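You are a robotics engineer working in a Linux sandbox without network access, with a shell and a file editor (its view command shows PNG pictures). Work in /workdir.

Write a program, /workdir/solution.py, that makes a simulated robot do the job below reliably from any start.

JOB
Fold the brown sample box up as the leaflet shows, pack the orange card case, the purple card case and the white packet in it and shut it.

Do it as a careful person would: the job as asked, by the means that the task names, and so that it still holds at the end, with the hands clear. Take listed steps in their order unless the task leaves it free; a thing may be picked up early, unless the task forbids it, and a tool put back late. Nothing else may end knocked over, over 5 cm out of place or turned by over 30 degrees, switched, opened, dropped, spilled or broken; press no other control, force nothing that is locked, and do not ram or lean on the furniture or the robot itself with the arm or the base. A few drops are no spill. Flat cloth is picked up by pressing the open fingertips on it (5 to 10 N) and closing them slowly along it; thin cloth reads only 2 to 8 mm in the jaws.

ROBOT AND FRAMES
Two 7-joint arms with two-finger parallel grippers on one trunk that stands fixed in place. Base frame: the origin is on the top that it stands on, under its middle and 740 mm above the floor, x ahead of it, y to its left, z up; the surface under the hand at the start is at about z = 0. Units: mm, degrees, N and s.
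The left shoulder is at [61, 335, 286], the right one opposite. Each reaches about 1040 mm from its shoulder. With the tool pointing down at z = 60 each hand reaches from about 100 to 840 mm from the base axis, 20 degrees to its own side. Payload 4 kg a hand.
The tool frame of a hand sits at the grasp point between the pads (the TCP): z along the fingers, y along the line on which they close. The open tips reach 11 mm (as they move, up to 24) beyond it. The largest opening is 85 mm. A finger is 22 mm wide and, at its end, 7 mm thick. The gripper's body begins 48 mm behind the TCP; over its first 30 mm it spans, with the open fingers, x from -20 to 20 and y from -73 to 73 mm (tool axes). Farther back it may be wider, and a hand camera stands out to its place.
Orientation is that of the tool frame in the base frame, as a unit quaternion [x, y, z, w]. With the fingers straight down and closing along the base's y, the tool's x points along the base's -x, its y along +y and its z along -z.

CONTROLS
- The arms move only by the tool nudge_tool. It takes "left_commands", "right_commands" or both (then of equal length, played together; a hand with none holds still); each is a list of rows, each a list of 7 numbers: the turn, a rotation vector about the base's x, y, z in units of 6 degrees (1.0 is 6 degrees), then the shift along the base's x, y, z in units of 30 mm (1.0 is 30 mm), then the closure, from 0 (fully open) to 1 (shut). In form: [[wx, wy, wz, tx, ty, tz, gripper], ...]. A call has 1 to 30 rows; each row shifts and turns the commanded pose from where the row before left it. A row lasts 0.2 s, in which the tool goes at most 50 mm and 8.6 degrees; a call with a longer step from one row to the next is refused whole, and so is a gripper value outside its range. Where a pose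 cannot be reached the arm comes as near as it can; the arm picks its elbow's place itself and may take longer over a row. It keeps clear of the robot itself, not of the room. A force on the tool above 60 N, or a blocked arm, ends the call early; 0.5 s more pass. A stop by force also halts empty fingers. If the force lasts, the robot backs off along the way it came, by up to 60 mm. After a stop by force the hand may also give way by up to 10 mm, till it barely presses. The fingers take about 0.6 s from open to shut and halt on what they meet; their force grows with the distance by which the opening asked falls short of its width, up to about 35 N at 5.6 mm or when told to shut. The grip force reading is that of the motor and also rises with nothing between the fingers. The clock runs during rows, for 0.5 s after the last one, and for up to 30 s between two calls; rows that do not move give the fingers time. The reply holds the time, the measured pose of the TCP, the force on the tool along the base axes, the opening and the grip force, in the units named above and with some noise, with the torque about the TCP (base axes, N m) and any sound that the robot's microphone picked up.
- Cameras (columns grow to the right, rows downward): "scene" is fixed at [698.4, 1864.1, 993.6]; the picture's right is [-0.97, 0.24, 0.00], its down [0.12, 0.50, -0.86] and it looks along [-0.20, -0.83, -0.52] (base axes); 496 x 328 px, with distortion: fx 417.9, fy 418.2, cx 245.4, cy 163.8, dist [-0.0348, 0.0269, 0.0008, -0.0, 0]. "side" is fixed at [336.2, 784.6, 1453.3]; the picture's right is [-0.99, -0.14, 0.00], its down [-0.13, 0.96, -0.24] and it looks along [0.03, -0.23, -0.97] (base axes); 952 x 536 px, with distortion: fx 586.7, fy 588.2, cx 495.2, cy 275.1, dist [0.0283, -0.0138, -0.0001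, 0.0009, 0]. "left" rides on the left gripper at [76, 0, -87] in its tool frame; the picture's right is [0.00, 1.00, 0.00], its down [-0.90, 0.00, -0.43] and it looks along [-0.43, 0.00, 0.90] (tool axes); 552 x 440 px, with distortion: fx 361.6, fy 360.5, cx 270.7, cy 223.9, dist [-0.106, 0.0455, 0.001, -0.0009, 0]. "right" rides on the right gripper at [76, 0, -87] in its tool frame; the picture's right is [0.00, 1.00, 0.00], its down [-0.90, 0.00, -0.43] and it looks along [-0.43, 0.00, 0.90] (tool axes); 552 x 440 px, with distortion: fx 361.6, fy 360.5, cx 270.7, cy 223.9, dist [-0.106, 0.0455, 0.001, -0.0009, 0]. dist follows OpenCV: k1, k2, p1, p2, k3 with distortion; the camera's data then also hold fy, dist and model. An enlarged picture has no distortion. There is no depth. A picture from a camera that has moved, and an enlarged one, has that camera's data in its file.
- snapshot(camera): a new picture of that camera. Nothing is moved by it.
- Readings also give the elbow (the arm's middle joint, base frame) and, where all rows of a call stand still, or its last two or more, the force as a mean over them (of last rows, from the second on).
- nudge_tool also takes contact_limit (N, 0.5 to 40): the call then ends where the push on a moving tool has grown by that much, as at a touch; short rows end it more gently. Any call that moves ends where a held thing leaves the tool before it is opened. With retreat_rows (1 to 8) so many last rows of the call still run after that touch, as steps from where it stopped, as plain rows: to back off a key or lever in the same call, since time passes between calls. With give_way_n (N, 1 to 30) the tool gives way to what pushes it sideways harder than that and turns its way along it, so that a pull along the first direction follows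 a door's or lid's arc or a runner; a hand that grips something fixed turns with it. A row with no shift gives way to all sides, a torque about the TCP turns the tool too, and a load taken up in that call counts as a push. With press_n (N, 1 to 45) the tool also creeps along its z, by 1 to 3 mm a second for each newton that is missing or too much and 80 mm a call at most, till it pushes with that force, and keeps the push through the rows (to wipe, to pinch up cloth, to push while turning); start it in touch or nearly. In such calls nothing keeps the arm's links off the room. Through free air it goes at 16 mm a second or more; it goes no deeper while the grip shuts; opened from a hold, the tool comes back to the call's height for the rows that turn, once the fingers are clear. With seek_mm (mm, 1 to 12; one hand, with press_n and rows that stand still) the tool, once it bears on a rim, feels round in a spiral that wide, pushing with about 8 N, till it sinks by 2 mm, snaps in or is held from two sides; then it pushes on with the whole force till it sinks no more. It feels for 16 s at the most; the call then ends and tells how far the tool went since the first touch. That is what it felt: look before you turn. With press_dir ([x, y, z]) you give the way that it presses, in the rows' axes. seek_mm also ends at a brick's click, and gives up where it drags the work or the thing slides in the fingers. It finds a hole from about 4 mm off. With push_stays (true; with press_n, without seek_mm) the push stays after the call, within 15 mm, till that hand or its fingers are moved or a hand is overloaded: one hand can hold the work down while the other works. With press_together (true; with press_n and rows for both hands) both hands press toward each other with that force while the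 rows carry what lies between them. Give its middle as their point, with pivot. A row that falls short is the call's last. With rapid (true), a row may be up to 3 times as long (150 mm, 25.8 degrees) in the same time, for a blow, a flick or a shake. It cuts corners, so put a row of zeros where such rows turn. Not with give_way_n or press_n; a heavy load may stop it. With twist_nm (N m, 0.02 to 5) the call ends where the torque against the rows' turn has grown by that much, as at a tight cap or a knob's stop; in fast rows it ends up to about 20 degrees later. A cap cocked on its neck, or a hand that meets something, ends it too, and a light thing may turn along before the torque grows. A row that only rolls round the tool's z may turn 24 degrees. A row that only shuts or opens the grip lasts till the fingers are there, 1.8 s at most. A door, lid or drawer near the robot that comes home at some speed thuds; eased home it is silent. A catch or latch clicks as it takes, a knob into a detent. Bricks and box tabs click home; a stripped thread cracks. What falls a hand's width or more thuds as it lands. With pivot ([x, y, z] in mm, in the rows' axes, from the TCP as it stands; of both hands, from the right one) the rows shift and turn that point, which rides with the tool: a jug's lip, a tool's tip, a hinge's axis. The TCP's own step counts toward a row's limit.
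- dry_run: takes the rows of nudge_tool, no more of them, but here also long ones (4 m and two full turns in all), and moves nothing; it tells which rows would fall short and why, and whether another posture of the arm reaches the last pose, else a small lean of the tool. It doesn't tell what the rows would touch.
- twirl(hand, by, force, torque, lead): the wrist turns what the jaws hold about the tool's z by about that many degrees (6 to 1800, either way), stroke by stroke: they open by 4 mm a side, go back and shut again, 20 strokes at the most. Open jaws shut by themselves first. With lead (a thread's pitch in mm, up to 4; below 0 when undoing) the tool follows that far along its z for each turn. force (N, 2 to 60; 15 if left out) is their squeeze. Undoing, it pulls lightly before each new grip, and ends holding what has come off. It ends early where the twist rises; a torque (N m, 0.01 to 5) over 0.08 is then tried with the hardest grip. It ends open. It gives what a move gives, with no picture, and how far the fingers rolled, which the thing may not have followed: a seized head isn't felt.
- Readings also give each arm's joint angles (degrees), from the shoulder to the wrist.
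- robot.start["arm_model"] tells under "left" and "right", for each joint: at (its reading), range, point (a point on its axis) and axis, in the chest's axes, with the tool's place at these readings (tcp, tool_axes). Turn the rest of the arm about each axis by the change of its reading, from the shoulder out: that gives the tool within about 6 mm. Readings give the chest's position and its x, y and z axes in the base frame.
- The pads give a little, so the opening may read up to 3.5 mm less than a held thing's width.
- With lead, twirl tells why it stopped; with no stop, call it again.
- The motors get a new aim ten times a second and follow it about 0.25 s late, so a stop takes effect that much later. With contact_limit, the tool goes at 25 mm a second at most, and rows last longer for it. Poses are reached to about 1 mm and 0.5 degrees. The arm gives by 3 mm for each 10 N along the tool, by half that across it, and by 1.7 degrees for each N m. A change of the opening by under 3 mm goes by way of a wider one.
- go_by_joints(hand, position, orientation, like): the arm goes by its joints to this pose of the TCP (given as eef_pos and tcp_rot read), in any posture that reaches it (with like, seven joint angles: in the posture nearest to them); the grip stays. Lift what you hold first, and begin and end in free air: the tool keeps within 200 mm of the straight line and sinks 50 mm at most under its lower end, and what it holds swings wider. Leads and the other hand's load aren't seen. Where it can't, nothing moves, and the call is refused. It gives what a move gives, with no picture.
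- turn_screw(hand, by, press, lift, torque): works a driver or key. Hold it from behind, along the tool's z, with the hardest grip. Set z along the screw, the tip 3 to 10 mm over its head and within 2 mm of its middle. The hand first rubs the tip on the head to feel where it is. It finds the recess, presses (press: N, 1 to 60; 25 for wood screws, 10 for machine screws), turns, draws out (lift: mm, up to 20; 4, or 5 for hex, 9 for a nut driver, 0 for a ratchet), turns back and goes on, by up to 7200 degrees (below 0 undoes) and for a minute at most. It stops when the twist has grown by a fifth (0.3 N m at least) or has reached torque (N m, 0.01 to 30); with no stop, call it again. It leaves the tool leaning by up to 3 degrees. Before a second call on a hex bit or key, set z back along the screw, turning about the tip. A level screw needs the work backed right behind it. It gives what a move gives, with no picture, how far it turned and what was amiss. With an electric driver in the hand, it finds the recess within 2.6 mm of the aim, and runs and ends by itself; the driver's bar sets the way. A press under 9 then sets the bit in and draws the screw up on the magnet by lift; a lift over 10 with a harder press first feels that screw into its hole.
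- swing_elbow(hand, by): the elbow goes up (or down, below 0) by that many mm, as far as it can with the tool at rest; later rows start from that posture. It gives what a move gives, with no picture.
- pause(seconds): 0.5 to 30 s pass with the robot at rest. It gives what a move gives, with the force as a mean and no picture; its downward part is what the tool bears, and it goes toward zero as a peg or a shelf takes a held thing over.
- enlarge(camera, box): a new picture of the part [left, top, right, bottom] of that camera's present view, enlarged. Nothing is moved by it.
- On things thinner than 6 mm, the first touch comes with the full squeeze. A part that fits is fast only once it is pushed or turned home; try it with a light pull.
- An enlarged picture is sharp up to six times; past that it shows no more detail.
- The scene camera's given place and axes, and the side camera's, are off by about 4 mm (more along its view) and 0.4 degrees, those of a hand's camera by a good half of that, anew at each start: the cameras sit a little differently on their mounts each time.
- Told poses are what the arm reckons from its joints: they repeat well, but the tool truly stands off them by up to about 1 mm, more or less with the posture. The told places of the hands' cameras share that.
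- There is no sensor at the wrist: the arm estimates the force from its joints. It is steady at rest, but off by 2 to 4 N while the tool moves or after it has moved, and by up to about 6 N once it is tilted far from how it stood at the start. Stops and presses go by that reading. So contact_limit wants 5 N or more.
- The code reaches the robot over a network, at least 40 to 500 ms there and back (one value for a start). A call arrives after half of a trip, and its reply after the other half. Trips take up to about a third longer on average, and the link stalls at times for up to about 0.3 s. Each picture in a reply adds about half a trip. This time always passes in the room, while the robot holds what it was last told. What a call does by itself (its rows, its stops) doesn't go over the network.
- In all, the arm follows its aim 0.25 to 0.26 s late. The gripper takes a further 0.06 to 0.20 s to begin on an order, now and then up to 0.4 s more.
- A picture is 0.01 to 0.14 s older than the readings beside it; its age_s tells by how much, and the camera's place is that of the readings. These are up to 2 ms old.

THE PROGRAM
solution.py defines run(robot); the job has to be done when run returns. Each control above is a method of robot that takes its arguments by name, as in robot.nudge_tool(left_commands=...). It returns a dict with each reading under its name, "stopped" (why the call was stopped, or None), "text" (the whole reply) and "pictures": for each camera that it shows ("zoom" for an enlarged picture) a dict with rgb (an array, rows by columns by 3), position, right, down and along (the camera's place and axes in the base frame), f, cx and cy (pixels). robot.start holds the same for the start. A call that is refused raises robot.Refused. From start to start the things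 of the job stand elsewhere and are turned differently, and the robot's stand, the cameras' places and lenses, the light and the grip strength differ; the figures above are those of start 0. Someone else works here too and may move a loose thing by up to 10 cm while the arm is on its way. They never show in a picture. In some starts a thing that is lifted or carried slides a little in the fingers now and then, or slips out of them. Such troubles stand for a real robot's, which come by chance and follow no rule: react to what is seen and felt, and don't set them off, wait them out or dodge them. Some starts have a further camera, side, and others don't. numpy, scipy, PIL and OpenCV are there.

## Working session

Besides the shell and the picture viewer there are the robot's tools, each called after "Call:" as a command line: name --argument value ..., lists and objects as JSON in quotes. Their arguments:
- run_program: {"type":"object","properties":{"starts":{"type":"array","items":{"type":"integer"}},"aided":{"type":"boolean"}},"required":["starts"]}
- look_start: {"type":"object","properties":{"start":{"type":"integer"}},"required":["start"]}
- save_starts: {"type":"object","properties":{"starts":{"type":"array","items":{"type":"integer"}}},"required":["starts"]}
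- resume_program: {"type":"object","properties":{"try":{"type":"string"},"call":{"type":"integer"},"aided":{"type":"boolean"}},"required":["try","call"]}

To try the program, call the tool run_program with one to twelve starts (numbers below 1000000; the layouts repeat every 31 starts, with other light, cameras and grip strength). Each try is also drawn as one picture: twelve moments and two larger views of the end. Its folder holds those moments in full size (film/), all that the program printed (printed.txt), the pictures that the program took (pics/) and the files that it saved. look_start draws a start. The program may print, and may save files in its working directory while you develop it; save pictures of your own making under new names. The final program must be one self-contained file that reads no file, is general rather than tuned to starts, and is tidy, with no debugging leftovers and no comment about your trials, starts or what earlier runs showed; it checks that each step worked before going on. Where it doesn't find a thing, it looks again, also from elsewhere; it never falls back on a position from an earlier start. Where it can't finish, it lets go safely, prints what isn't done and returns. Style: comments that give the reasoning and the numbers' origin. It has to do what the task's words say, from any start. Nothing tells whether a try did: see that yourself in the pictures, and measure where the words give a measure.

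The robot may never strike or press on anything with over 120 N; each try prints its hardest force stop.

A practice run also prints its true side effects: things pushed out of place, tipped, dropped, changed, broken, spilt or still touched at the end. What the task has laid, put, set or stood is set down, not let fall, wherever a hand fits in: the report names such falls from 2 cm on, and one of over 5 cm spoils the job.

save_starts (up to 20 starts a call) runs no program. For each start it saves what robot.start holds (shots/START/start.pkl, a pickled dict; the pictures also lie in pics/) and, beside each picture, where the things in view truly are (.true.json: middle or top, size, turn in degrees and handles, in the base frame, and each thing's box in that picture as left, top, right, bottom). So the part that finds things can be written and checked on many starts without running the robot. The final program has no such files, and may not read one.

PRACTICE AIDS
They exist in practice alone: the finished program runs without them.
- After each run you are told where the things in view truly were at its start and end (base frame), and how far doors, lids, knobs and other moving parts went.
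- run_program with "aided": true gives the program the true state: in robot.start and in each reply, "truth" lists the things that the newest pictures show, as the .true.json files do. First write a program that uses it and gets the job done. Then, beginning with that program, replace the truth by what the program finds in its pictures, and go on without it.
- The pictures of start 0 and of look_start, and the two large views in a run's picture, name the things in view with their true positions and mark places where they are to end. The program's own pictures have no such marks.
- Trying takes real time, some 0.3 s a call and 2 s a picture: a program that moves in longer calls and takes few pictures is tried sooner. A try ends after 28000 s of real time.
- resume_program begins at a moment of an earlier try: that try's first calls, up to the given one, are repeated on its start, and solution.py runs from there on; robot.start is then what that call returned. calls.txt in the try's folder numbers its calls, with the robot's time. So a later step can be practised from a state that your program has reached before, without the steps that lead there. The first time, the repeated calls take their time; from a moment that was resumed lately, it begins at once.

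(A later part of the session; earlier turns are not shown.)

```bash
cd /workdir && cat src/f_tmove.py src/g_work.py
```

```text
# ---------------------------------------------------------------- where to put things

ROOMY = 12.0                     # a stroke with this score leaves enough margin for the arms' sway
BLANK = Box(0, 0, 0).cloud()     # the flat blank: the fingers work all round it
BLANK_MIDDLE = np.array([0.0, 60.0, 0.0])


def tipped_tools(leans):
    """Tools that close along a frame's x and lean in the plane of their pads."""
    return [(downward(camera, lean * Y), 0.3 * abs(lean)) for camera in (90, -90) for lean in leans]


def best_grip(hand, grips, frames, room, gap):
    """Of grips (pose in a thing's frame, awkwardness), the roomiest for a thing that takes all
    these frames in turn. Returns its score and the grip."""
    tcp = np.array([[frame.point(grip.tcp) for frame in frames] for grip, _ in grips])
    axes = np.array([[frame.axes @ grip.axes for frame in frames] for grip, _ in grips])
    balls, slack = arm_shape(hand, tcp, axes, gap)
    slack = slack.reshape(len(grips), -1).min(axis=1)
    if slack.max() < 0:
        return slack.max(), None
    free = np.minimum(np.minimum(slack, AMPLE), room.gaps(balls).reshape(len(grips), -1).min(axis=1))
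    scores = np.where(free > 0, free - np.array([awkward for _, awkward in grips]) * np.minimum(free / AMPLE + 0.1, 1), free)
    return scores.max(), grips[scores.argmax()][0]


def wall_grips(box):
    """The pads on a standing side, low enough to hold it and with the knuckles above it."""
    return [(Pose.of_tip(np.array([s * HALF_X, y, 16.0]), axes), awkward + 0.03 * abs(y))
            for side, s in SIDES.items() if box.folds[side + " side"] > 40
            for y in (-30, 0, 30) for axes, awkward in tipped_tools((0, -18, 18, -32, 32))]


def item_grips(item, leans=(0, -15, 15, -30, 30), across=0):
    """The pads low on an item's sides (`across` 0) or ends (1)."""
    tools = [(turn(90 * across * Z) @ axes, awkward) for axes, awkward in tipped_tools(leans)]
    return [(Pose.of_tip((5 + tip_extent(axes, Z)) * Z, axes, item.size[across]), awkward) for axes, awkward in tools]


def packing_choices(item, box, taken):
    """An item's possible places in the box, and its grips. The cases lie left and right, with room
    for the knuckles toward the sides. The packet goes between them, so it is held by its ends."""
    if item.name == "white packet":
        spots, grips = [(0, 6)], item_grips(item, (0, -15, 15), 1)
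    else:
        spots, grips = [(-63, 2), (63, 2)], item_grips(item, (0, -15, 15))
    points = [box.point((*spot, CARD)) for spot in spots]
    return [Item(item.name, *point[:2], box.yaw + half, CARD) for point in points for half in (0, 180)
            if all(np.linalg.norm(other.origin - point) > 40 for other in taken)], grips


def packed(item, box):
    """Whether an item lies on the floor of the folded box, clear of where the wings and the flap come down."""
    corners = box.local(item.point(grid((-0.5, 0.5), (-0.5, 0.5)).reshape(-1, 3) * item.size))
    return box.folds["inner wall"] > 60 and bool(np.all((corners[:, :2] > (-113, -55)) & (corners[:, :2] < (113, 65))))


class Packing:
    """Stands for the packing among the strokes, when a place for the box is sought."""
    name = "packing"

    @staticmethod
    def share(box, room, held=None, enough=math.inf):
        scores = []
        for name in list(SIZES)[1:]:
            places, grips = packing_choices(Item(name, 0, 0, 0), box, [])
            scores += [max(best_grip(hand, grips, [place], room, FULL_GAP)[0] for hand in HANDS) for place in places[::2]]
        return Share(min(scores))


def sliding(box, target, bow, count):
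    """The box's places on its way to the target; its middle swings aside by the vector `bow`."""
    start, end = box.point(BLANK_MIDDLE), target.point(BLANK_MIDDLE)
    places = []
    for t in np.linspace(0, 1, count + 1):
        yaw = box.yaw + wrap(target.yaw - box.yaw) * t
        middle = start + (end - start) * t + bow * sin(180 * t)
        places.append(box.at(*(middle - turn(yaw * Z) @ BLANK_MIDDLE)[:2], yaw))
    return places


def slide_plan(box, target, room):
    """How to slide the box there by a side: (hand, grip, bow), or None."""
    grips = wall_grips(box)
    for bow in [0 * X] + [size * level(side) for size in (40, 90) for side in range(0, 360, 45)] if grips else []:
        places = sliding(box, target, bow, 8)
        clear = np.array([room.floor_gaps(place.cloud()).min() for place in places])
        inside = -outside(np.array([place.point(BLANK_MIDDLE) for place in places]), room.table)
        if np.all(clear >= np.minimum(clear[0] - 3, 20) + (clear[0] < 0) * np.linspace(0, -clear[0], 9)) and inside.min() > min(inside[0] - 1, 100):
            score, grip, hand = max(((*best_grip(hand, grips, places, room, 40), hand) for hand in HANDS), key=lambda plan: plan[0])
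            return (hand, grip, bow) if score > 3 else None
    return None


def distance_to(points, frames):
    """How far points are from the flat blank in any of these frames."""
    return gaps(as_balls(points * (1, 1, 0))[:, None], as_balls(np.vstack([frame.point(BLANK) for frame in frames])))


def in_the_way(item, frames, margin):
    return distance_to(item.balls()[:, :3], frames).min() < margin + 10


def well_placed(box, room, margin=0.0):
    """Whether the floor and the lid lie on the table and the blank is clear of all that stands there."""
    flat = Box(*box.origin[:2], box.yaw)
    return (outside(np.vstack([flat.outline("floor"), flat.outline("lid")]), room.table).max() < -12 - margin
            and outside(box.point(BLANK), room.table).max() < 12 - margin and room.floor_gaps(box.point(BLANK)).min() > 25 + margin)


def plan_ahead(folds, steps):
    """The strokes of these steps, the packing and the shutting, each with the folds that it will find."""
    upcoming = []
    for stroke, expected, _ in steps:
        upcoming.append((stroke(folds), folds))
        folds = {**folds, **expected}
    return upcoming + [(Packing, folds), (closing_duet(folds), folds)]


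def work_place(box, upcoming, room, items):
    """Where the most of the upcoming (stroke, folds) can be done one after the other.
    Returns the box there and the plan to slide it, or None."""
    chance = np.random.default_rng(1)
    places = []
    for x, y, yaw in chance.uniform((120, -480, -125), (700, 480, 125), (25000, 3)):
        place = box.at(x, y, wrap(box.yaw + yaw))
        if outside(place.point(BLANK[::9]), room.table).max() < 12 and well_placed(place, room):
            cost = np.linalg.norm(place.origin - box.origin) / 60 + abs(yaw) / 20 + 2 * sum(in_the_way(item, [place], 45) for item in items)
            places.append((cost, place))
        if len(places) == 500:
            break
    best, found = 0.0, None
    for cost, place in sorted(places, key=lambda entry: entry[0]):
        def worth(count, least):
            return 100 * count + min(least, 2 * ROOMY) - cost if least >= ROOMY else min(count, 1) * least

        count, least, plan = 0, AMPLE, None
        for stroke, folds in upcoming:
            if worth(len(upcoming), least) <= best:
                break
            score = stroke.share(place.folded(folds), room, enough=2 * ROOMY).score
            if score < ROOMY and (count or score <= best):
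                break
            plan = plan or slide_plan(box, place, room)
            if plan is None:
                break
            count, least = count + 1, min(least, score)
            if worth(count, least) > best:
                best, found = worth(count, least), (place, plan)
    return found


def parking_place(item, hand, room, frames, others, givers=()):
    """A free spot to which this hand can take an item, clear of the blank in all the frames and in reach of the `givers`.
    Returns a score, the item there and the grip."""
    spots = grid(np.arange(-100, 900, 35), np.arange(-900, 901, 35)).reshape(-1, 3)
    reach = np.array([np.linalg.norm((spots - SHOULDER[one])[:, :2], axis=1) for one in (hand, *givers)])
    spots = spots[(outside(spots, room.table) < -75) & (room.floor_gaps(spots) > 100) & (reach.min(0) > 300) & (reach.max(0) < 690)]
    if not len(spots):
        return -1, None, None
    free = distance_to(spots, frames) - 105
    for other in others:
        free = np.minimum(free, np.linalg.norm(spots - other.origin, axis=1) - 125)
    spots = spots[free > 0]
    for spot in spots[np.argsort(np.linalg.norm(spots - item.origin, axis=1))][:60]:
        swing = bearing(spot - SHOULDER[hand]) - bearing(item.origin - SHOULDER[hand])
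        for twist in (0, -45, 45):
            parked = Item(item.name, *spot[:2], item.yaw + swing + twist)
            score, grip = best_grip(hand, item_grips(item), [item, parked], room, FULL_GAP)
            if score > ROOMY / 2:
                return score - np.linalg.norm(spot - item.origin) / 30 + 100, parked, grip
    return -1, None, None

# ---------------------------------------------------------------- doing the folds

TRIES = 4                        # at any one step


def moved(before, after, lever=150.0):
    """How far a thing has moved, at a point that far from its middle."""
    return np.linalg.norm(after.origin - before.origin) + lever * math.radians(abs(wrap(after.yaw - before.yaw)))


class Job:
    def __init__(self, robot):
        self.hands = Hands(robot)
        self.room = Room()
        self.box = None
        self.items = {}
        self.held = None         # (hand, pose of touch) while a hand pins the box

    def cloud(self):
        box = self.box.lid_down() if self.held and self.box.local(self.held[1].tip)[1] > HALF_Y else self.box
        return np.vstack([as_balls(box.cloud())] + [item.balls() for item in self.items.values()])

    def limber(self):
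        """Shuts the jaws and rolls each wrist toward the middle of its range, on the spot."""
        for hand in HANDS:
            now = to_polar(hand, self.hands.aim[hand])
            rolled = np.array([*now[:3], np.clip(now[3], -60, 60), *now[4:]])
            self.hands.follow(hand, [Pose(*pose) for pose in zip(*from_polar(hand, np.linspace(now, rolled, 16)))])

    def travel(self, hand, goal, then=(), load=None):
        """Takes a hand to the goal, after the other one has made way if need be."""
        way = self.hands.route(hand, goal, self.room, self.cloud(), then, load=load)
        if way is None:
            self.make_way(OTHER[hand], hand, goal, then)
            way = self.hands.route(hand, goal, self.room, self.cloud(), then, load=load)
        if way is None:
            raise Trouble(f"no clear way for the {hand} hand")
        stop = self.hands.traverse(hand, way, self.room)
        if stop and "left the tool" not in stop:
            raise Trouble(f"the {hand} hand was stopped on its way: {stop}")

    def make_way(self, hand, mover, goal, then):
        """Takes this hand to the nearest place from which the other one can get to its goal."""
        if self.held and self.held[0] == hand:
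            self.let_go()
        now = to_polar(hand, self.hands.aim[hand])
        places = np.array([(radius, side, height, roll, 0, 0) for radius in (330, 430, 530) for side in range(-120, 121, 15)
                           for height in (150, 280) for roll in (-60, 0, 60)], float)
        tcp, axes = from_polar(hand, places)
        balls, slack = arm_shape(hand, tcp, axes)
        wanted = np.vstack([self.hands.shape(mover), *shape_of(mover, [goal, *then])[0]])
        apart = gaps(balls[:, :-4], wanted)
        free = np.min([slack, self.room.gaps(balls), apart - 40, gaps(balls[:, :FINGER_BALLS + 7], self.cloud())], axis=0) > 25
        cost = np.array([polar_rows(now, place) for place in places]) - np.minimum(apart, 200) / 30
        for i in sorted(np.flatnonzero(free), key=lambda i: cost[i])[:12]:
            if self.hands.route(mover, goal, self.room, self.cloud(), then, balls[i]):
                way = self.hands.route(hand, Pose(tcp[i], axes[i], self.hands.aim[hand].gap), self.room, self.cloud())
                if way and not self.hands.traverse(hand, way, self.room):
                    return
        raise Trouble(f"no place to take the {hand} hand out of the way")

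    def above(self, touch):
        """Where a hand waits before it pins the box. A lid that stands off the table comes down on an arc."""
        if self.box.local(touch.tip)[1] > HALF_Y and self.box.folds["back wall"] > 6:
            return touch.shifted(self.box.axes @ (0, -12, HOVER + 10))
        return touch.lifted_to(HOVER)

    def holds(self, hand, touch):
        """Whether this hand pins the box about there already."""
        return bool(self.held and self.held[0] == hand and np.linalg.norm(self.held[1].tcp - touch.tcp) < 8
                    and np.linalg.norm(turn_vector(self.held[1].axes @ touch.axes.T)) < 12)

    def pin(self, hand, touch, force):
        """Presses the box to the table with the shut fingers, and sets the force right by its reading."""
        hands = self.hands
        if self.holds(hand, touch):
            touch = self.held[1]
            stop = hands.go(hand, touch.pushing(-force * Z), 5)
        else:
            self.held = hand, touch
            stop = hands.follow(hand, linked([(hands.aim[hand], 0), (self.above(touch), 25), (touch.shifted(6 * Z), 25),
                                              (touch.pushing(-force * Z), 6)])[1:])
        excess = hands.force(hand) - force * Z
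        if not stop and np.linalg.norm(excess) > 6:
            stop = hands.go(hand, touch.pushing(np.clip(0.8 * excess, -12, 12) - force * Z), 5)
        if stop:
            self.let_go()

    def let_go(self):
        if self.held:
            hand, touch = self.held
            self.held = None
            self.hands.follow(hand, linked([(self.hands.aim[hand], 0), (touch.shifted(4 * Z), 6), (self.above(touch), 25)])[1:])

    def prepare(self, upcoming):
        """Gets both hands ready for the first of the upcoming strokes: one pins the box, the other
        waits at the start of its path. The box is looked at just before it is pinned, since it may
        have been moved meanwhile, and again once it is fast."""
        stroke = upcoming[0][0]
        for _ in range(2 * TRIES):
            self.settle(upcoming)
            planned, plan = self.box, stroke.share(self.box, self.room, self.held)
            if plan.worker is None:
                raise Trouble(f"no room to fold the {stroke.name}")
            holder, touch = OTHER[plan.worker], plan.hold.placed(planned)
            keys = [pose.placed(planned) for pose in key_poses(plan.legs[0])]
            hands = shape_of(plan.worker, keys + [touch])[0][:, :FINGER_BALLS + 7]
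            blocking = [item for item in self.loose() if gaps(hands, item.balls()).min() < 12 or in_the_way(item, [planned], 6)]
            if blocking:
                self.clear_away(blocking[0].name, [planned])
                continue
            if not self.holds(holder, touch):
                self.let_go()
                self.travel(holder, self.above(touch), [touch])
            self.travel(plan.worker, keys[0])
            if not self.held:
                if np.linalg.norm(self.hands.aim[holder].tcp - self.above(touch).tcp) > 5:
                    self.travel(holder, self.above(touch), [touch])
                self.look()
                if moved(planned, self.box) > 15:
                    continue
                touch = plan.hold.placed(self.box)
            self.pin(holder, touch, stroke.press)
            self.look()
            if self.held and moved(planned, self.box) < 25:
                return plan
        raise Trouble(f"the box would not stay put for the {stroke.name}")

    def perform(self, upcoming):
        """Does the first of the upcoming strokes; returns why it was cut short, or None."""
        plan = self.prepare(upcoming)
        box = self.box
        for hand, leg in zip(itertools.cycle((plan.worker, OTHER[plan.worker])), plan.legs):
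            if hand != plan.worker:
                self.held = None
            stop = self.hands.follow(hand, [pose.placed(box) for pose in leg])
            if stop:
                self.back_off(hand)
                return stop
        return None

    def back_off(self, hand):
        """After a stop: the hand goes up along its fingers, and the hold, which a stop ends, is given up."""
        pose = self.hands.aim[hand]
        free = pose.shifted(-15 * pose.axes[:, 2]).opened(pose.gap)
        self.hands.follow(hand, linked([(pose, 0), (free, 5), (free.shifted(25 * Z).lifted_to(HOVER + 25), 15)])[1:])
        if self.held:
            self.hands.resume(self.held[0])
            self.let_go()

    def fold_up(self):
        """The leaflet's steps up to the open box. The side with more room goes first: it is the
        handle by which the box can be slid to a better place."""
        steps = sorted(STEPS[:2], key=lambda step: -step[0](self.box.folds).share(self.box, self.room).score) + STEPS[2:]
        for first, (_, expected, least) in enumerate(steps):
            for _ in range(TRIES):
                upcoming = plan_ahead(self.box.folds, steps[first:])
                self.perform(upcoming)
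                self.look(expected)
                if sum(self.box.folds[name] for name in expected) >= least:
                    break
            else:
                raise Trouble(f"the {upcoming[0][0].name} would not fold")

    def loose(self):
        """The items that are not in the box."""
        return [item for item in self.items.values() if not packed(item, self.box)]

    def carry(self, name, hand, grip, target):
        """One try at taking an item to `target`, which is fixed to the box if it lies in it."""
        self.let_go()
        hands, item, box = self.hands, self.items[name], self.box
        boxed = target.origin[2] > 0
        opening = min(FULL_GAP, grip.gap + 24)
        self.travel(hand, grip.placed(item).opened(opening).lifted_to(HOVER), [grip.placed(item), grip.placed(target)])
        self.look()
        if moved(item, self.items[name], 50) > 20:
            return
        item = self.items[name]
        take = grip.placed(item)
        wide, shut = take.opened(opening), take.opened(0)
        stop = hands.follow(hand, linked([(hands.aim[hand], 0), (wide.lifted_to(35), 25), (wide, 9), (wide, 9)])[1:])
        stop = stop or hands.follow(hand, [shut] * 4)
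        if not stop and abs(hands.measured(hand).gap - grip.gap) < 6:
            del self.items[name]
            # It is carried low, so that it would not fall far; walls are crossed with 12 mm to spare.
            hands.go(hand, shut.shifted((WALL + 15 if packed(item, box) or item.origin[2] > 0 else 20) * Z), 10)
            above = grip.placed(target).opened(0).shifted((WALL + 12 if boxed else 20) * Z)
            if self.gripping(hand, grip):
                self.travel(hand, above, [grip.placed(target)], as_balls((item.balls()[:, :3] - take.tcp) @ take.axes, 10))
            if self.gripping(hand, grip):
                self.look()
                if boxed:
                    target = Item(name, *self.box.point(box.local(target.origin))[:2], target.yaw + self.box.yaw - box.yaw, CARD)
                give = grip.placed(target).opened(0)
                hands.follow(hand, linked([(hands.aim[hand], 0), (give.lifted_to(hands.aim[hand].tip[2]), 20),
                                           (give.shifted(8 * Z), 12), (give, 3)])[1:])
            below = hands.measured(hand)
            self.items[name] = Item(name, *below.tcp[:2], bearing((below.axes @ grip.axes.T)[:, 0]), target.origin[2])
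        free = hands.aim[hand].opened(min(FULL_GAP, grip.gap + (9 if boxed else 16)))
        hands.follow(hand, [free] * 3)
        hands.go(hand, free.lifted_to(HOVER + 20), 20)
        self.look()

    def gripping(self, hand, grip):
        return abs(self.hands.measured(hand).gap - grip.gap) < 8

    def clear_away(self, name, frames, takers=HANDS, givers=()):
        """Sets an item down clear of the blank in all these frames, and in reach of the `givers`."""
        for _ in range(2 * TRIES):
            others = [other for other in self.items.values() if other.name != name]
            (_, parked, grip), hand = max(((parking_place(self.items[name], hand, self.room, frames, others, givers), hand) for hand in takers),
                                          key=lambda plan: plan[0][0])
            if parked is None:
                raise Trouble(f"no free spot for the {name}")
            self.carry(name, hand, grip, parked)
            if np.linalg.norm(self.items[name].origin - parked.origin) < 25:
                return
        raise Trouble(f"the {name} could not be set aside")

    def pack(self):
        self.let_go()
        for _ in range(4 * TRIES):
            if not self.loose():
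                return
            self.settle(plan_ahead(self.box.folds, []), 2)
            item = min(self.loose(), key=lambda item: list(SIZES).index(item.name))
            places, grips = packing_choices(item, self.box, [other for other in self.items.values() if other is not item])
            plans = [(*best_grip(hand, grips, [item, place], self.room, FULL_GAP), hand, place) for hand in HANDS for place in places]
            score, grip, hand, place = max(plans, key=lambda plan: plan[0])
            if score > 3:
                self.carry(item.name, hand, grip, place)
            else:
                # No hand reaches both the item and the box: it is passed on by way of the table.
                self.clear_away(item.name, [self.box], givers=HANDS)
        raise Trouble(f"the {self.loose()[0].name} could not be packed")

    def shut(self):
        for _ in range(TRIES):
            self.perform(plan_ahead(self.box.folds, [])[1:])
            self.look(SHUT)
            if all(abs(self.box.folds[name] - angle) < 12 for name, angle in SHUT.items()):
                return
        raise Trouble("the lid would not stay shut")

    def settle(self, upcoming, count=1):
        """Slides the box by a side to a better place, if the next `count` strokes lack room here."""
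        for _ in range(TRIES):
            scores = [stroke.share(self.box.folded(folds), self.room, enough=ROOMY).score for stroke, folds in upcoming[:count]]
            if not wall_grips(self.box) or min(scores) >= ROOMY and well_placed(self.box, self.room, -10):
                return
            found = work_place(self.box, upcoming, self.room, self.loose())
            if found is None or moved(self.box, found[0]) < 10:
                return
            self.slide(found[0], *found[1])

    def slide(self, target, hand, grip, bow):
        planned = self.box
        count = math.ceil(max(np.linalg.norm(target.origin - planned.origin) / 14, abs(wrap(target.yaw - planned.yaw)) / 3))
        places = sliding(planned, target, bow, count)
        for item in self.loose():
            if in_the_way(item, places[::3], 10) or in_the_way(item, [target], 45):
                self.clear_away(item.name, places[::3] + [target])
        self.let_go()

        def wide(box):
            """The jaws open round the side, which may lean outward."""
            return grip.placed(box).opened(56).shifted(8 * np.sign(grip.tcp[0]) * box.axes[:, 0])

        self.travel(hand, wide(planned).lifted_to(HOVER), [grip.placed(place) for place in places[::4] + [target]])
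        self.look()
        if moved(planned, self.box) > 20 or any(in_the_way(item, places[::3], 0) for item in self.loose()):
            return
        start, inside = self.box, [item for item in self.items.values() if packed(item, self.box)]
        way = [grip.placed(place) for place in sliding(start, target, bow, count)]
        hands = self.hands
        stop = hands.follow(hand, linked([(hands.aim[hand], 0), (wide(start), 20), (way[0], 1.5)])[1:] + [way[0]] * 2)
        stop = stop or hands.follow(hand, way + way[-1:])
        turned = hands.aim[hand].axes @ grip.axes.T
        self.box = start.at(*(hands.aim[hand].tcp - turned @ grip.tcp)[:2], bearing(turned[:, 0]))
        for item in inside:
            self.items[item.name] = Item(item.name, *self.box.point(start.local(item.origin))[:2], item.yaw + self.box.yaw - start.yaw, CARD)
        hands.go(hand, wide(self.box), 2)
        hands.go(hand, wide(self.box).lifted_to(HOVER), 20)
        self.look()

    def withdraw(self):
        """Lets go of everything and lifts the hands clear."""
        self.let_go()
        for hand in HANDS:
            self.hands.go(hand, self.hands.aim[hand].lifted_to(HOVER + 75), 25)
```

```bash
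cd /workdir && cat src/h_view.py src/i_room.py dev/dev.py dev/f1.py dev/g4.py b.sh l.sh
```

```text
# ---------------------------------------------------------------- pictures

class View:
    """A picture with its camera, the colours in it, and the part that the robot hides."""

    def __init__(self, picture, robot_balls):
        self.rgb = np.asarray(picture["rgb"])[..., :3]
        self.position = np.array(picture["position"], float)
        self.axes = np.array([picture["right"], picture["down"], picture["along"]], float)
        self.focus = np.array([picture["f"], picture.get("fy") or picture["f"]], float)
        self.centre = np.array([picture["cx"], picture["cy"]], float)
        self.lens = np.array(picture.get("dist") if picture.get("dist") is not None else np.zeros(5), float)
        self.size = np.array(self.rgb.shape[1::-1])

        # Logarithms turn light and colour cast into offsets, and the blue table gives those.
        # Relative to it, warmth is 0.45 on white, 1.0 on the card and above 1.2 on orange;
        # green is below -0.3 on purple and near 0 on everything else but orange.
        self.smooth = cv2.GaussianBlur(self.rgb.astype(np.float32), (0, 0), 0.7)
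        red, green, blue = np.moveaxis(np.log(self.smooth + 3), -1, 0)
        colours = np.stack([red - blue, green - (red + blue) / 2, (red + green + blue) / 3])
        table = (colours[0] < -0.2) & (np.abs(colours[1] - 0.02) < 0.08) & (colours[2] > 3.4)
        reference = np.median(colours[:, table], axis=1) if table.mean() > 0.01 else np.array([-0.4, 0.02, 4.4])
        self.warmth, self.green, self.light = colours - reference[:, None, None]

        self.hidden = np.zeros(self.warmth.shape, np.uint8)
        for ball in robot_balls:
            self.hide(ball)
        self.hidden = self.hidden > 0
        self.blue = (np.abs(self.warmth) < 0.2) & (np.abs(self.green) < 0.09) & (self.light > -1.0)
        self.brown = (self.warmth > 0.8) & (self.warmth < 1.55) & (np.abs(self.green - 0.06) < 0.09) & (self.light > -1.3)
        self.white = (np.abs(self.warmth - 0.47) < 0.17) & (np.abs(self.green) < 0.08) & (self.light > 0.35)

    def hide(self, ball):
        toward = ball[:3] - self.position
        distance = np.linalg.norm(toward)
        if distance > ball[3] + 15 and toward @ self.axes[2] > 0:
            side = unit(np.cross(toward, self.axes[1]))
            ring = np.outer(cos(np.arange(0, 360, 20)), side) + np.outer(sin(np.arange(0, 360, 20)), np.cross(unit(toward), side))
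            self.paint(self.hidden, ball[:3] + ring * ball[3] * distance / math.sqrt(distance ** 2 - ball[3] ** 2))

    def paint(self, canvas, outline, value=1):
        cv2.fillPoly(canvas, [np.round(self.pixels(outline) * 8).astype(np.int32)], value, shift=3)

    def pixels(self, points):
        seen = (np.asarray(points, float) - self.position) @ self.axes.T
        x, y = np.moveaxis(np.clip(seen[..., :2] / np.maximum(seen[..., 2:], 1.0), -20, 20), -1, 0)
        k1, k2, p1, p2, k3 = self.lens
        square = np.minimum(x * x + y * y, 1.5)     # the lens model holds inside the picture only
        scale = 1 + square * (k1 + square * (k2 + square * k3))
        bent = np.stack([x * scale + 2 * p1 * x * y + p2 * (square + 2 * x * x),
                         y * scale + 2 * p2 * x * y + p1 * (square + 2 * y * y)], axis=-1)
        return bent * self.focus + self.centre

    def on_level(self, pixels, height):
        """Where the rays through these pixels meet a level plane."""
        matrix = np.array([[self.focus[0], 0, self.centre[0]], [0, self.focus[1], self.centre[1]], [0, 0, 1]])
        flat = cv2.undistortPoints(np.asarray(pixels, float).reshape(-1, 1, 2), matrix, self.lens).reshape(-1, 2)
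        rays = np.column_stack([flat, np.ones(len(flat))]) @ self.axes
        return self.position + rays * ((height - self.position[2]) / np.minimum(rays[:, 2:], -1e-3))

    def sample(self, image, pixels, outside=0.0):
        """An image's values at these pixels."""
        flat = np.asarray(pixels, np.float32).reshape(-1, 2)
        padded = np.resize(flat, (len(flat) // 1000 + 1, 1000, 2))      # remap wants a modest 2-d array
        values = cv2.remap(np.asarray(image, np.float32), padded, None, cv2.INTER_LINEAR,
                           borderMode=cv2.BORDER_CONSTANT, borderValue=outside)
        return values.ravel()[:len(flat)].reshape(np.shape(pixels)[:-1])

    def evidence(self, mask, points):
        """1 where the mask covers a point's picture, -1 where not, 0 where it is not seen."""
        return self.sample((2.0 * mask - 1) * ~self.hidden, self.pixels(points))


# ---------------------------------------------------------------- finding the room

LEAFLET_HALF_WIDTH, LEAFLET_DEPTH, LEAFLET_RUN, LEAFLET_HEIGHT = 210.0, 193.0, 135.0, 265.0


def best_run(values):
    """The stretch of a sequence with the largest sum."""
    sums = np.concatenate([[0], np.cumsum(values)])
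    end = np.argmax(sums - np.minimum.accumulate(sums))
    return np.argmin(sums[:end + 1]), end


def find_table(views):
    """The rectangle that holds the most blue and the least floor and wall. Returns its edges as
    rows of outward normal and offset, the two long ones first, or None."""
    cell = 8.0
    ticks = np.arange(-1500, 1500, cell)
    blue, beyond = 0, 0
    for view in views:
        # Card, paper and the robot may hide the table; they speak neither for nor against it.
        things = cv2.dilate((view.brown | view.white | view.hidden).astype(np.uint8), np.ones((5, 5), np.uint8)) > 0
        pixels = view.pixels(grid(ticks, ticks))
        blue = np.maximum(blue, view.sample(view.blue & ~view.hidden, pixels))
        beyond = np.maximum(beyond, view.sample(~view.blue & ~things, pixels))
    if blue.sum() * cell ** 2 < 1e5:
        return None
    evidence = np.where(blue > 0.5, 1.0, -0.02 - beyond).astype(np.float32)

    def fit(yaw):
        middle = -ticks[0] / cell
        turned = cv2.warpAffine(evidence, cv2.getRotationMatrix2D((middle, middle), yaw, 1), evidence.shape, borderValue=-0.02)
        rows = best_run(np.maximum(turned, 0).sum(1) - 10)
        for _ in range(3):
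            columns = best_run(turned[slice(*rows)].sum(0))
            rows = best_run(turned[:, slice(*columns)].sum(1))
        (left, right), (low, high) = (ticks[0] + (np.array(run) - 0.5) * cell for run in (columns, rows))
        edges = np.column_stack([level(yaw + np.array([0, 180, 90, 270])), [right, -left, high, -low]])
        return turned[slice(*rows), slice(*columns)].sum(), edges if right - left < high - low else edges[[2, 3, 0, 1]]

    return max(map(fit, np.arange(0, 90, 0.75)), key=lambda result: result[0])[1]


def find_leaflet(views, table):
    """The leaflet is a white, printed board that leans back. Its frame: origin at the middle of
    its lower edge, y to the back. Returns the frame and how well it fits (0 to 1)."""
    def board(xs, ups):
        return np.array([(x * LEAFLET_HALF_WIDTH, up * LEAFLET_RUN, up * LEAFLET_HEIGHT) for x in xs for up in ups])

    inside = board(np.linspace(-0.94, 0.94, 9), np.linspace(0.04, 0.96, 6))
    around = np.vstack([board((-1.08, 1.08), np.linspace(0.1, 0.9, 6)), board(np.linspace(-0.9, 0.9, 9), (1.08,)),
                        [(x, -15, 0) for x in np.linspace(-190, 190, 9)]])
    papers = []
    for view in views:
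        reach = max(3, round(75 * view.focus[0] / np.linalg.norm(view.position)))
        closed = cv2.morphologyEx(view.white.astype(np.uint8), cv2.MORPH_CLOSE, cv2.getStructuringElement(cv2.MORPH_ELLIPSE, (reach, reach)))
        printed = cv2.dilate((view.brown & (closed > 0)).astype(np.uint8), np.ones((2 * reach, 2 * reach), np.uint8))
        papers.append((2.0 * (closed & printed) - 1) * ~view.hidden)

    def fit(places):
        frames = turn(np.outer(places[:, 2], Z))
        points = (places * (1, 1, 0))[:, None] + np.vstack([inside, around]) @ frames.transpose(0, 2, 1)
        total = 0
        for view, paper in zip(views, papers):
            values = view.sample(paper, view.pixels(points))
            squarely = dot(unit(view.position - points[:, 0]), frames @ unit((0, -LEAFLET_HEIGHT, LEAFLET_RUN)))
            in_front = np.clip(squarely / 0.4, 0, 1)
            total = total + in_front * (2 * values[:, :len(inside)].mean(1) - values[:, len(inside):].mean(1)) / 3
        return total / len(views)

    # It stands toward the back of the table and is read from the front, whichever edge that is.
    spots = grid(*[np.arange(-1300, 1300, 20)] * 2).reshape(-1, 3)
    depths = table[:, 3] - spots @ table[:, :3].T
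    places = np.vstack([spots[(depths.min(1) > 0) & (depths[:, edge] < 400)] + (0, 0, bearing(table[edge]) - 90 + askew)
                        for edge in (0, 1) for askew in range(-48, 49, 8)])
    best = places[fit(places).argmax()]
    for step in (12, 6, 3):
        places = best + np.stack(np.meshgrid(*[np.arange(-2, 3)] * 3), axis=-1).reshape(-1, 3) * (step, step, step / 4)
        best = places[fit(places).argmax()]
    return Frame(*best), fit(best[None])[0]


def leaflet_solid(frame):
    slope = unit((0, -LEAFLET_HEIGHT, LEAFLET_RUN))
    faces = [(X, LEAFLET_HALF_WIDTH), (-X, LEAFLET_HALF_WIDTH), (Y, LEAFLET_DEPTH), (Z, LEAFLET_HEIGHT), (slope, 0), (-Y, 0)]
    return np.array([[*(frame.axes @ normal), offset + frame.axes @ normal @ frame.origin] for normal, offset in faces])


# ---- development only
import builtins, os, pickle, time
def print(*a):
    with open('log.txt','a') as f: builtins.print(*a,file=f)
SH={'left side':'LS','right side':'RS','left front ear':'LFE','right front ear':'RFE','left back ear':'LBE','right back ear':'RBE','front wall':'FW','wall top':'WT','inner wall':'IW','back wall':'BW','lid':'LID','left lid wing':'LW','right lid wing':'RW','lid flap':'FL'}
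LAST={}; NCALL=[0]; JOB=[None]
_call=Hands.call
def call(self,name,**k):
    if name not in('snapshot','enlarge'): save_state()
    NCALL[0]+=1
    r=_call(self,name,**k)
    for l in r['text'].splitlines():
        if name!='swing_elbow' and any(w in l for w in('sound','heard','click','thud','short','stopped','leant','out of reach')): print('   TEXT',NCALL[0],l[:200])
    return r
Hands.call=call
def plain(o):
    if isinstance(o,(Pose,Frame,Room)) or type(o).__name__ in('Item','Share'): return {'__c':type(o).__name__,**{k:plain(v) for k,v in o.__dict__.items()}}
    if isinstance(o,dict): return {k:plain(v) for k,v in o.items()}
    if isinstance(o,(list,tuple)): return type(o)(plain(v) for v in o)
    return o
def save_state():
    j=JOB[0]
    if j is None: return
    os.makedirs('state',exist_ok=True)
    d={k:plain(v) for k,v in j.__dict__.items() if k not in('hands','eyes')}
    pickle.dump((NCALL[0],plain(j.hands.aim),{**d,"__lead":j.hands.lead}),open('state/%d.pkl'%NCALL[0],'wb'))
def begin(robot):
    j=Job(robot); JOB[0]=j
    if RESUME:
        def back(o):
            if isinstance(o,dict) and '__c' in o:
                x=object.__new__(globals()[o['__c']]); x.__dict__.update({k:back(v) for k,v in o.items() if k!='__c'}); return x
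            if isinstance(o,dict): return {k:back(v) for k,v in o.items()}
            if isinstance(o,(list,tuple)): return type(o)(back(v) for v in o)
            return o
        key=min(RESUME,key=lambda k:sum(np.linalg.norm(pickle.loads(RESUME[k])[1][h]['tcp']-j.hands.aim[h].tcp) for h in HANDS)); j.key=key; print('resume',key)
        NCALL[0],aim,d=pickle.loads(RESUME[key]); d.pop('key',0); j.hands.aim=back(aim); j.hands.lead=d.pop("__lead",j.hands.lead); j.__dict__.update(back(d))
    return j
def truth(j,cam=None):
    r=j.hands.call('snapshot',camera=cam) if cam else j.hands.reply
    return {t['name']:t for t in r.get('truth',[])}
def true_box(j,cam=None,old=None,T=None):
    T=T or truth(j,cam); b=T.get('brown sample box')
    if not b: return old
    folds=dict(old.folds) if old else {}
    folds.update({k:T['brown sample box '+k]['now'] for k in SH if 'brown sample box '+k in T})
    B=Box(*b['centre'][:2],b['yaw'],folds); A=[[0,0]];P=[b['centre'][:2]]
    PIV={'left side':(-121.5,0),'right side':(121.5,0),'front wall':(0,-71.5),'back wall':(0,71.5)}
    for k,q in PIV.items():
        if 'brown sample box '+k in T: A.append(q); P.append(T['brown sample box '+k]['pivot'][:2])
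    if len(A)>2 and b['tilt']<3:
        A=np.array(A,float);P=np.array(P,float);a=A-A.mean(0);p=P-P.mean(0)
        yaw=math.degrees(math.atan2((a[:,0]*p[:,1]-a[:,1]*p[:,0]).sum(),(a*p).sum()))
        yaw=b['yaw']+np.clip(wrap(yaw-b['yaw']),-.5,.5)
        B=Box(*(P.mean(0)-turn(yaw*Z)[:2,:2]@A.mean(0)),yaw,folds)
    B.tilt=b['tilt']
    if b['tilt']>=3 and 'brown sample box back wall' in T:
        p=T['brown sample box back wall']['pivot']; B=Box(*(np.array(p[:2])-turn(b['yaw']*Z)[:2,:2]@(0,71.5)),b['yaw'],folds); B.tilt=b['tilt']
    return B
def show(j,tag,cam=None,hands=HANDS):
    B=true_box(j,cam); H=j.hands
    o=f"[{NCALL[0]}] {tag}"+(f" t={H.reply['clock']:.0f}" if cam else '')
    if B:
        o+=(f" box {B.origin[:2].round(1).tolist()} y{B.yaw:.1f}" if cam else f" d{j.box.local(B.origin)[:2].round(1).tolist()} {wrap(B.yaw-j.box.yaw):.1f}")+(f" TILT{B.tilt}" if B.tilt else '')+' '+' '.join(f'{SH[k]}={v:.0f}' for k,v in B.folds.items() if (abs(v)>=1.5 if cam else abs(v-LAST.get(k,0))>=.7))
        LAST.update(B.folds)
    F=j.box
    for h in hands:
        m=H.measured(h)
        o+=f" | {h[0]} {F.local(m.tip).round(1).tolist()} f{(H.force(h)@F.axes).round().astype(int).tolist()}"+(f" g{m.gap:.1f}" if m.gap>.5 else '')
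    print(o); save_state()
def true_items(j,T=None):
    for k,t in (T or truth(j)).items():
        if k in SIZES and (T is None or k in j.items): j.items[k]=Item(k,*t['centre'][:2],t['yaw'],3.*(t['foot_top_z'][0]>2))
def true_start(j):
    H=j.hands; balls=np.vstack([H.shape(h) for h in HANDS]+[MAST_BALLS])
    V=[View(H.robot.start['pictures'][c],balls) for c in('scene','side') if c in H.robot.start['pictures']]
    T=find_table(V); F,q=find_leaflet(V,T); wall=max(T[:2],key=lambda e:e[:3]@F.axes[:,1])
    j.room=Room(T,[-wall[None]+(0,0,0,10),leaflet_solid(F)])
    j.box=true_box(j); true_items(j)
def brief(B): return f"box {B.origin[:2].round(1).tolist()} y{B.yaw:.1f}"+(f" TILT{B.tilt}" if getattr(B,'tilt',0) else '')+' '+' '.join(f'{SH[k]}={v:.0f}' for k,v in B.folds.items() if k in SH and abs(v-LAST.get(k,0))>=1.5)
def true_look(j,expected=()):
    H=j.hands; pics={}; T={}; prior=plain(dict(box=j.box,items=j.items,held=j.held,expected=dict(expected)))
    balls=np.vstack([H.shape(h) for h in HANDS]+[MAST_BALLS])
    for c in('scene','side'):
        if c in H.robot.start['pictures']:
            v=View(H.robot.start['pictures'][c],[]); px=v.pixels(j.box.cloud()); m=60*v.focus[0]/np.linalg.norm(v.position-j.box.origin)
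            r=H.call('enlarge',camera=c,box=[int(x) for x in(*np.maximum(px.min(0)-m,0),*np.minimum(px.max(0)+m,v.size))])
            pics[c]=r['pictures']['zoom']; T.update({t['name']:t for t in r.get('truth',[])})
    for c in HANDS:
        r=H.call('snapshot',camera=c); pics[c]=r['pictures'][c]; T.update({t['name']:t for t in r.get('truth',[])})
    B=true_box(j,None,j.box.folded(dict(expected)),T)
    was=dict(j.items); true_items(j,T)
    for k in was:
        if moved(was[k],j.items[k],0)>3: print(f'   {k} was {was[k].origin.round().tolist()} now {j.items[k].origin.round().tolist()} y{j.items[k].yaw:.0f} tilt {T[k]["tilt"]} z {T[k]["foot_top_z"]}')
    print(f"[{NCALL[0]}] look t={H.reply['clock']:.0f} d{j.box.local(B.origin)[:2].round(1).tolist()} {wrap(B.yaw-j.box.yaw):.1f} "+brief(B)+(' held f'+str((H.force(j.held[0])@B.axes).round().astype(int).tolist()) if j.held else '')); LAST.update(B.folds)
    j.box=B
    os.makedirs('looks',exist_ok=True)
    pickle.dump(dict(pics={c:{**p,'rgb':cv2.imencode('.png',np.asarray(p['rgb'])[...,:3])[1]} for c,p in pics.items()},balls=balls,prior=prior,truth=T,box=plain(B),items=plain(j.items),
        hands={h:plain(H.measured(h)) for h in HANDS},room=plain(j.room)),open('looks/%04d.pkl'%NCALL[0],'wb'))
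def talk(cls,name,fmt,after=None):
    f=getattr(cls,name)
    def g(j,*a,**k):
        t=time.process_time()
        if fmt: print(f'[{NCALL[0]}] '+fmt(j,*a,**k))
        r=f(j,*a,**k)
        if after: print(f'[{NCALL[0]}] '+after(j,r,*a,**k)+f' cpu {time.process_time()-t:.0f}')
        return r
    setattr(cls,name,g)
def r1(v): return np.round(v).astype(int).tolist()
talk(Job,'prepare',lambda j,u:f'== {u[0][0].name}',lambda j,p,u:f'   plan {p.score:.0f} worker {p.worker} cam {bearing(p.legs[0][0].axes[:,0]):.0f} hold {r1(p.hold.tip)} z{np.round(p.hold.axes[:,2],2).tolist()}')
talk(Job,'back_off',lambda j,h:f'   BACK OFF {h} {j.hands.reply["stopped"]} at {r1(j.box.local(j.hands.measured(h).tip))} f{r1(j.hands.force(h)@j.box.axes)}')
talk(Job,'slide',lambda j,t,h,g,b:f'-- slide to {r1(t.origin[:2])} y{t.yaw:.0f} by {h} at {r1(g.tip)}')
talk(Job,'carry',lambda j,n,h,g,t:f'-- carry {n} by {h} from {r1(j.items[n].origin)} to {r1(t.origin)} y{t.yaw:.0f} z{np.round(g.axes[:,2],2).tolist()}')
talk(Job,'make_way',lambda j,h,*a:f'   make way {h}')
def trace(j,hand,way,n=2,start=0,end=None,cam='side'):
    H=j.hands; show(j,'ready',cam); way=[p.placed(j.box) for p in way][:end]
    if start: H.follow(hand,way[:start]); show(j,str(start),hands=[hand])
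    for i in range(start,len(way),n):
        r=H.follow(hand,way[i:i+n]); p=way[i:i+n][-1]
        show(j,f"{i+n} aim {j.box.local(p.tip).round(1).tolist()} p{r1(p.push@j.box.axes)} lead {np.linalg.norm(H.lead[hand]):.0f} {(r or '')[:60]}",hands=[hand])
        if r: return r
def watchdog(limit):
    import threading,sys,traceback
    me=threading.get_ident()
    def bark():
        print('WATCHDOG',''.join(traceback.format_stack(sys._current_frames()[me])[-4:])); os._exit(3)
    t=threading.Timer(limit,bark); t.daemon=True; t.start()
def run(robot):
    import traceback
    watchdog(globals().get('LIMIT',900))
    try: main(robot)
    except Exception: print(traceback.format_exc()[-900:])
def quick_look(j,expected=()):
    H=j.hands; T=truth(j)
    if not all('brown sample box '+k in T for k in expected) or 'brown sample box' not in T or any(k not in T for k in j.items):
        for c in('side','scene'):
            T={**T,**truth(j,c)}
            if 'brown sample box' in T and all('brown sample box '+k in T for k in expected): break
    B=true_box(j,None,j.box.folded(dict(expected)),T); true_items(j,T)
    if expected or moved(B,j.box)>3: print(f"[{NCALL[0]}] look t={H.reply['clock']:.0f} d{j.box.local(B.origin)[:2].round(1).tolist()} {wrap(B.yaw-j.box.yaw):.1f} "+brief(B)); LAST.update(B.folds)
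    j.box=B
def fold_now(j,name): return truth(j).get('brown sample box '+name,{}).get('now',float('nan'))
LIMIT=3000
Job.look=true_look
def main(robot):
    j=begin(robot); true_start(j); j.limber()
    try:
        j.fold_up(); j.pack(); j.shut(); print('DONE')
    finally:
        print('cpu',time.process_time()); j.withdraw()
Job.look=quick_look
def rolling_way(wall, roll, camera):
    def at(tip, push, lean):
        return Pose.of_tip(np.array(tip, float), downward(camera, lean * Y), push=push)
    def on_edge(wall, slope, push, lean):
        top = min(slope - wall - 10, 95)
        return at(on_inner_wall(0, wall, top, slope - wall - top, INNER + 0.5+np.interp(slope,(120,170),(0,5)))[0], push, lean)
    first = wall + roll
    touch = on_edge(wall, first, NO_PUSH, -12)
    way = linked([(touch.shifted(25 * Z), 0), (touch.shifted(4 * Z), 12), (touch.pushing((0, 2, -11)), 4)])
    for slope in np.arange(178, first + 4, -8)[::-1]:
        way.append(on_edge(np.interp(slope, (min(first + 15, 149), 150, 178), (wall, 72, 70)), slope,
                           (0, np.interp(slope, (90, 150, 180), (5, 2, -2)), np.interp(slope, (90, 140), (-11, -8))),
                           np.interp(slope, (110, 190), (-12, 15))))
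    for y, z, outward, down in ((-32, 47, 3, 12),(-33, 42, 5, 26), (-35, 36, 10, 28), (-37, 30, 14, 26), (-39, 22, 14, 18), (-43, 14, 14, 8)):
        way += between(way[-1], at((0, y, z), (0, -outward, -down), 15), 3.5)
    home = at((0, -53, 13), (0, -21, 0), 8)
    clear = at((0, -35, 16), NO_PUSH, 8)
    top = at((0, -67, WALL + CARD), NO_PUSH, 0)
    pressed = top.pushing(-30 * Z)
    return way + linked([(way[-1], 0), (home, 3.5), (home, 1), (home.shifted(0 * Z), 6), (clear, 8), (clear.lifted_to(66), 20),
                         (top.shifted(18 * Z), 20), (top.shifted(2 * Z), 8), (pressed, 4), (pressed, 1),
                         (top.shifted(2 * Z), 7), (top.lifted_to(HOVER + 10), 20)])[1:]
def main(robot):
    j=begin(robot); H=j.hands
    trace(j,'left',rolling_way(j.box.folds['front wall'],j.box.folds['wall top']+j.box.folds['inner wall'],90),2,12,cam='scene')
#!/bin/bash
# build solution.py from src/, dev/dev.py and one experiment: b.sh exp.py [runprefix call]...
cd /workdir
echo 'def run(robot): pass' > solution.py
python3 - "$@" <<'P'
import sys,glob
st={}
import os
for r,c in zip(sys.argv[2::2],sys.argv[3::2]):
    d=glob.glob(f'runs/{r}*')[0]; n=min(k for k in (int(f[:-4]) for f in os.listdir(d+'/state')) if k>=int(c)); st[(r,int(c))]=open(d+f'/state/{n}.pkl','rb').read()
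    if n!=int(c): print('state',n,'for',c)
src=''.join(open(f).read() for f in sorted(glob.glob('src/*.py')))
open('solution.py','w').write(f'RESUME={st!r}\n'+src+open('dev/dev.py').read()+open(sys.argv[1]).read())
P
python3 -m py_compile solution.py
#!/bin/bash
# l.sh [lines] [runprefix]
n=${2:-$(ls /workdir/runs | tail -1 | cut -d_ -f1)}
for d in /workdir/runs/${n}*; do echo "== $(basename $d)"; tail -${1:-60} $d/log.txt 2>/dev/null; tail -8 $d/printed.txt; done
```

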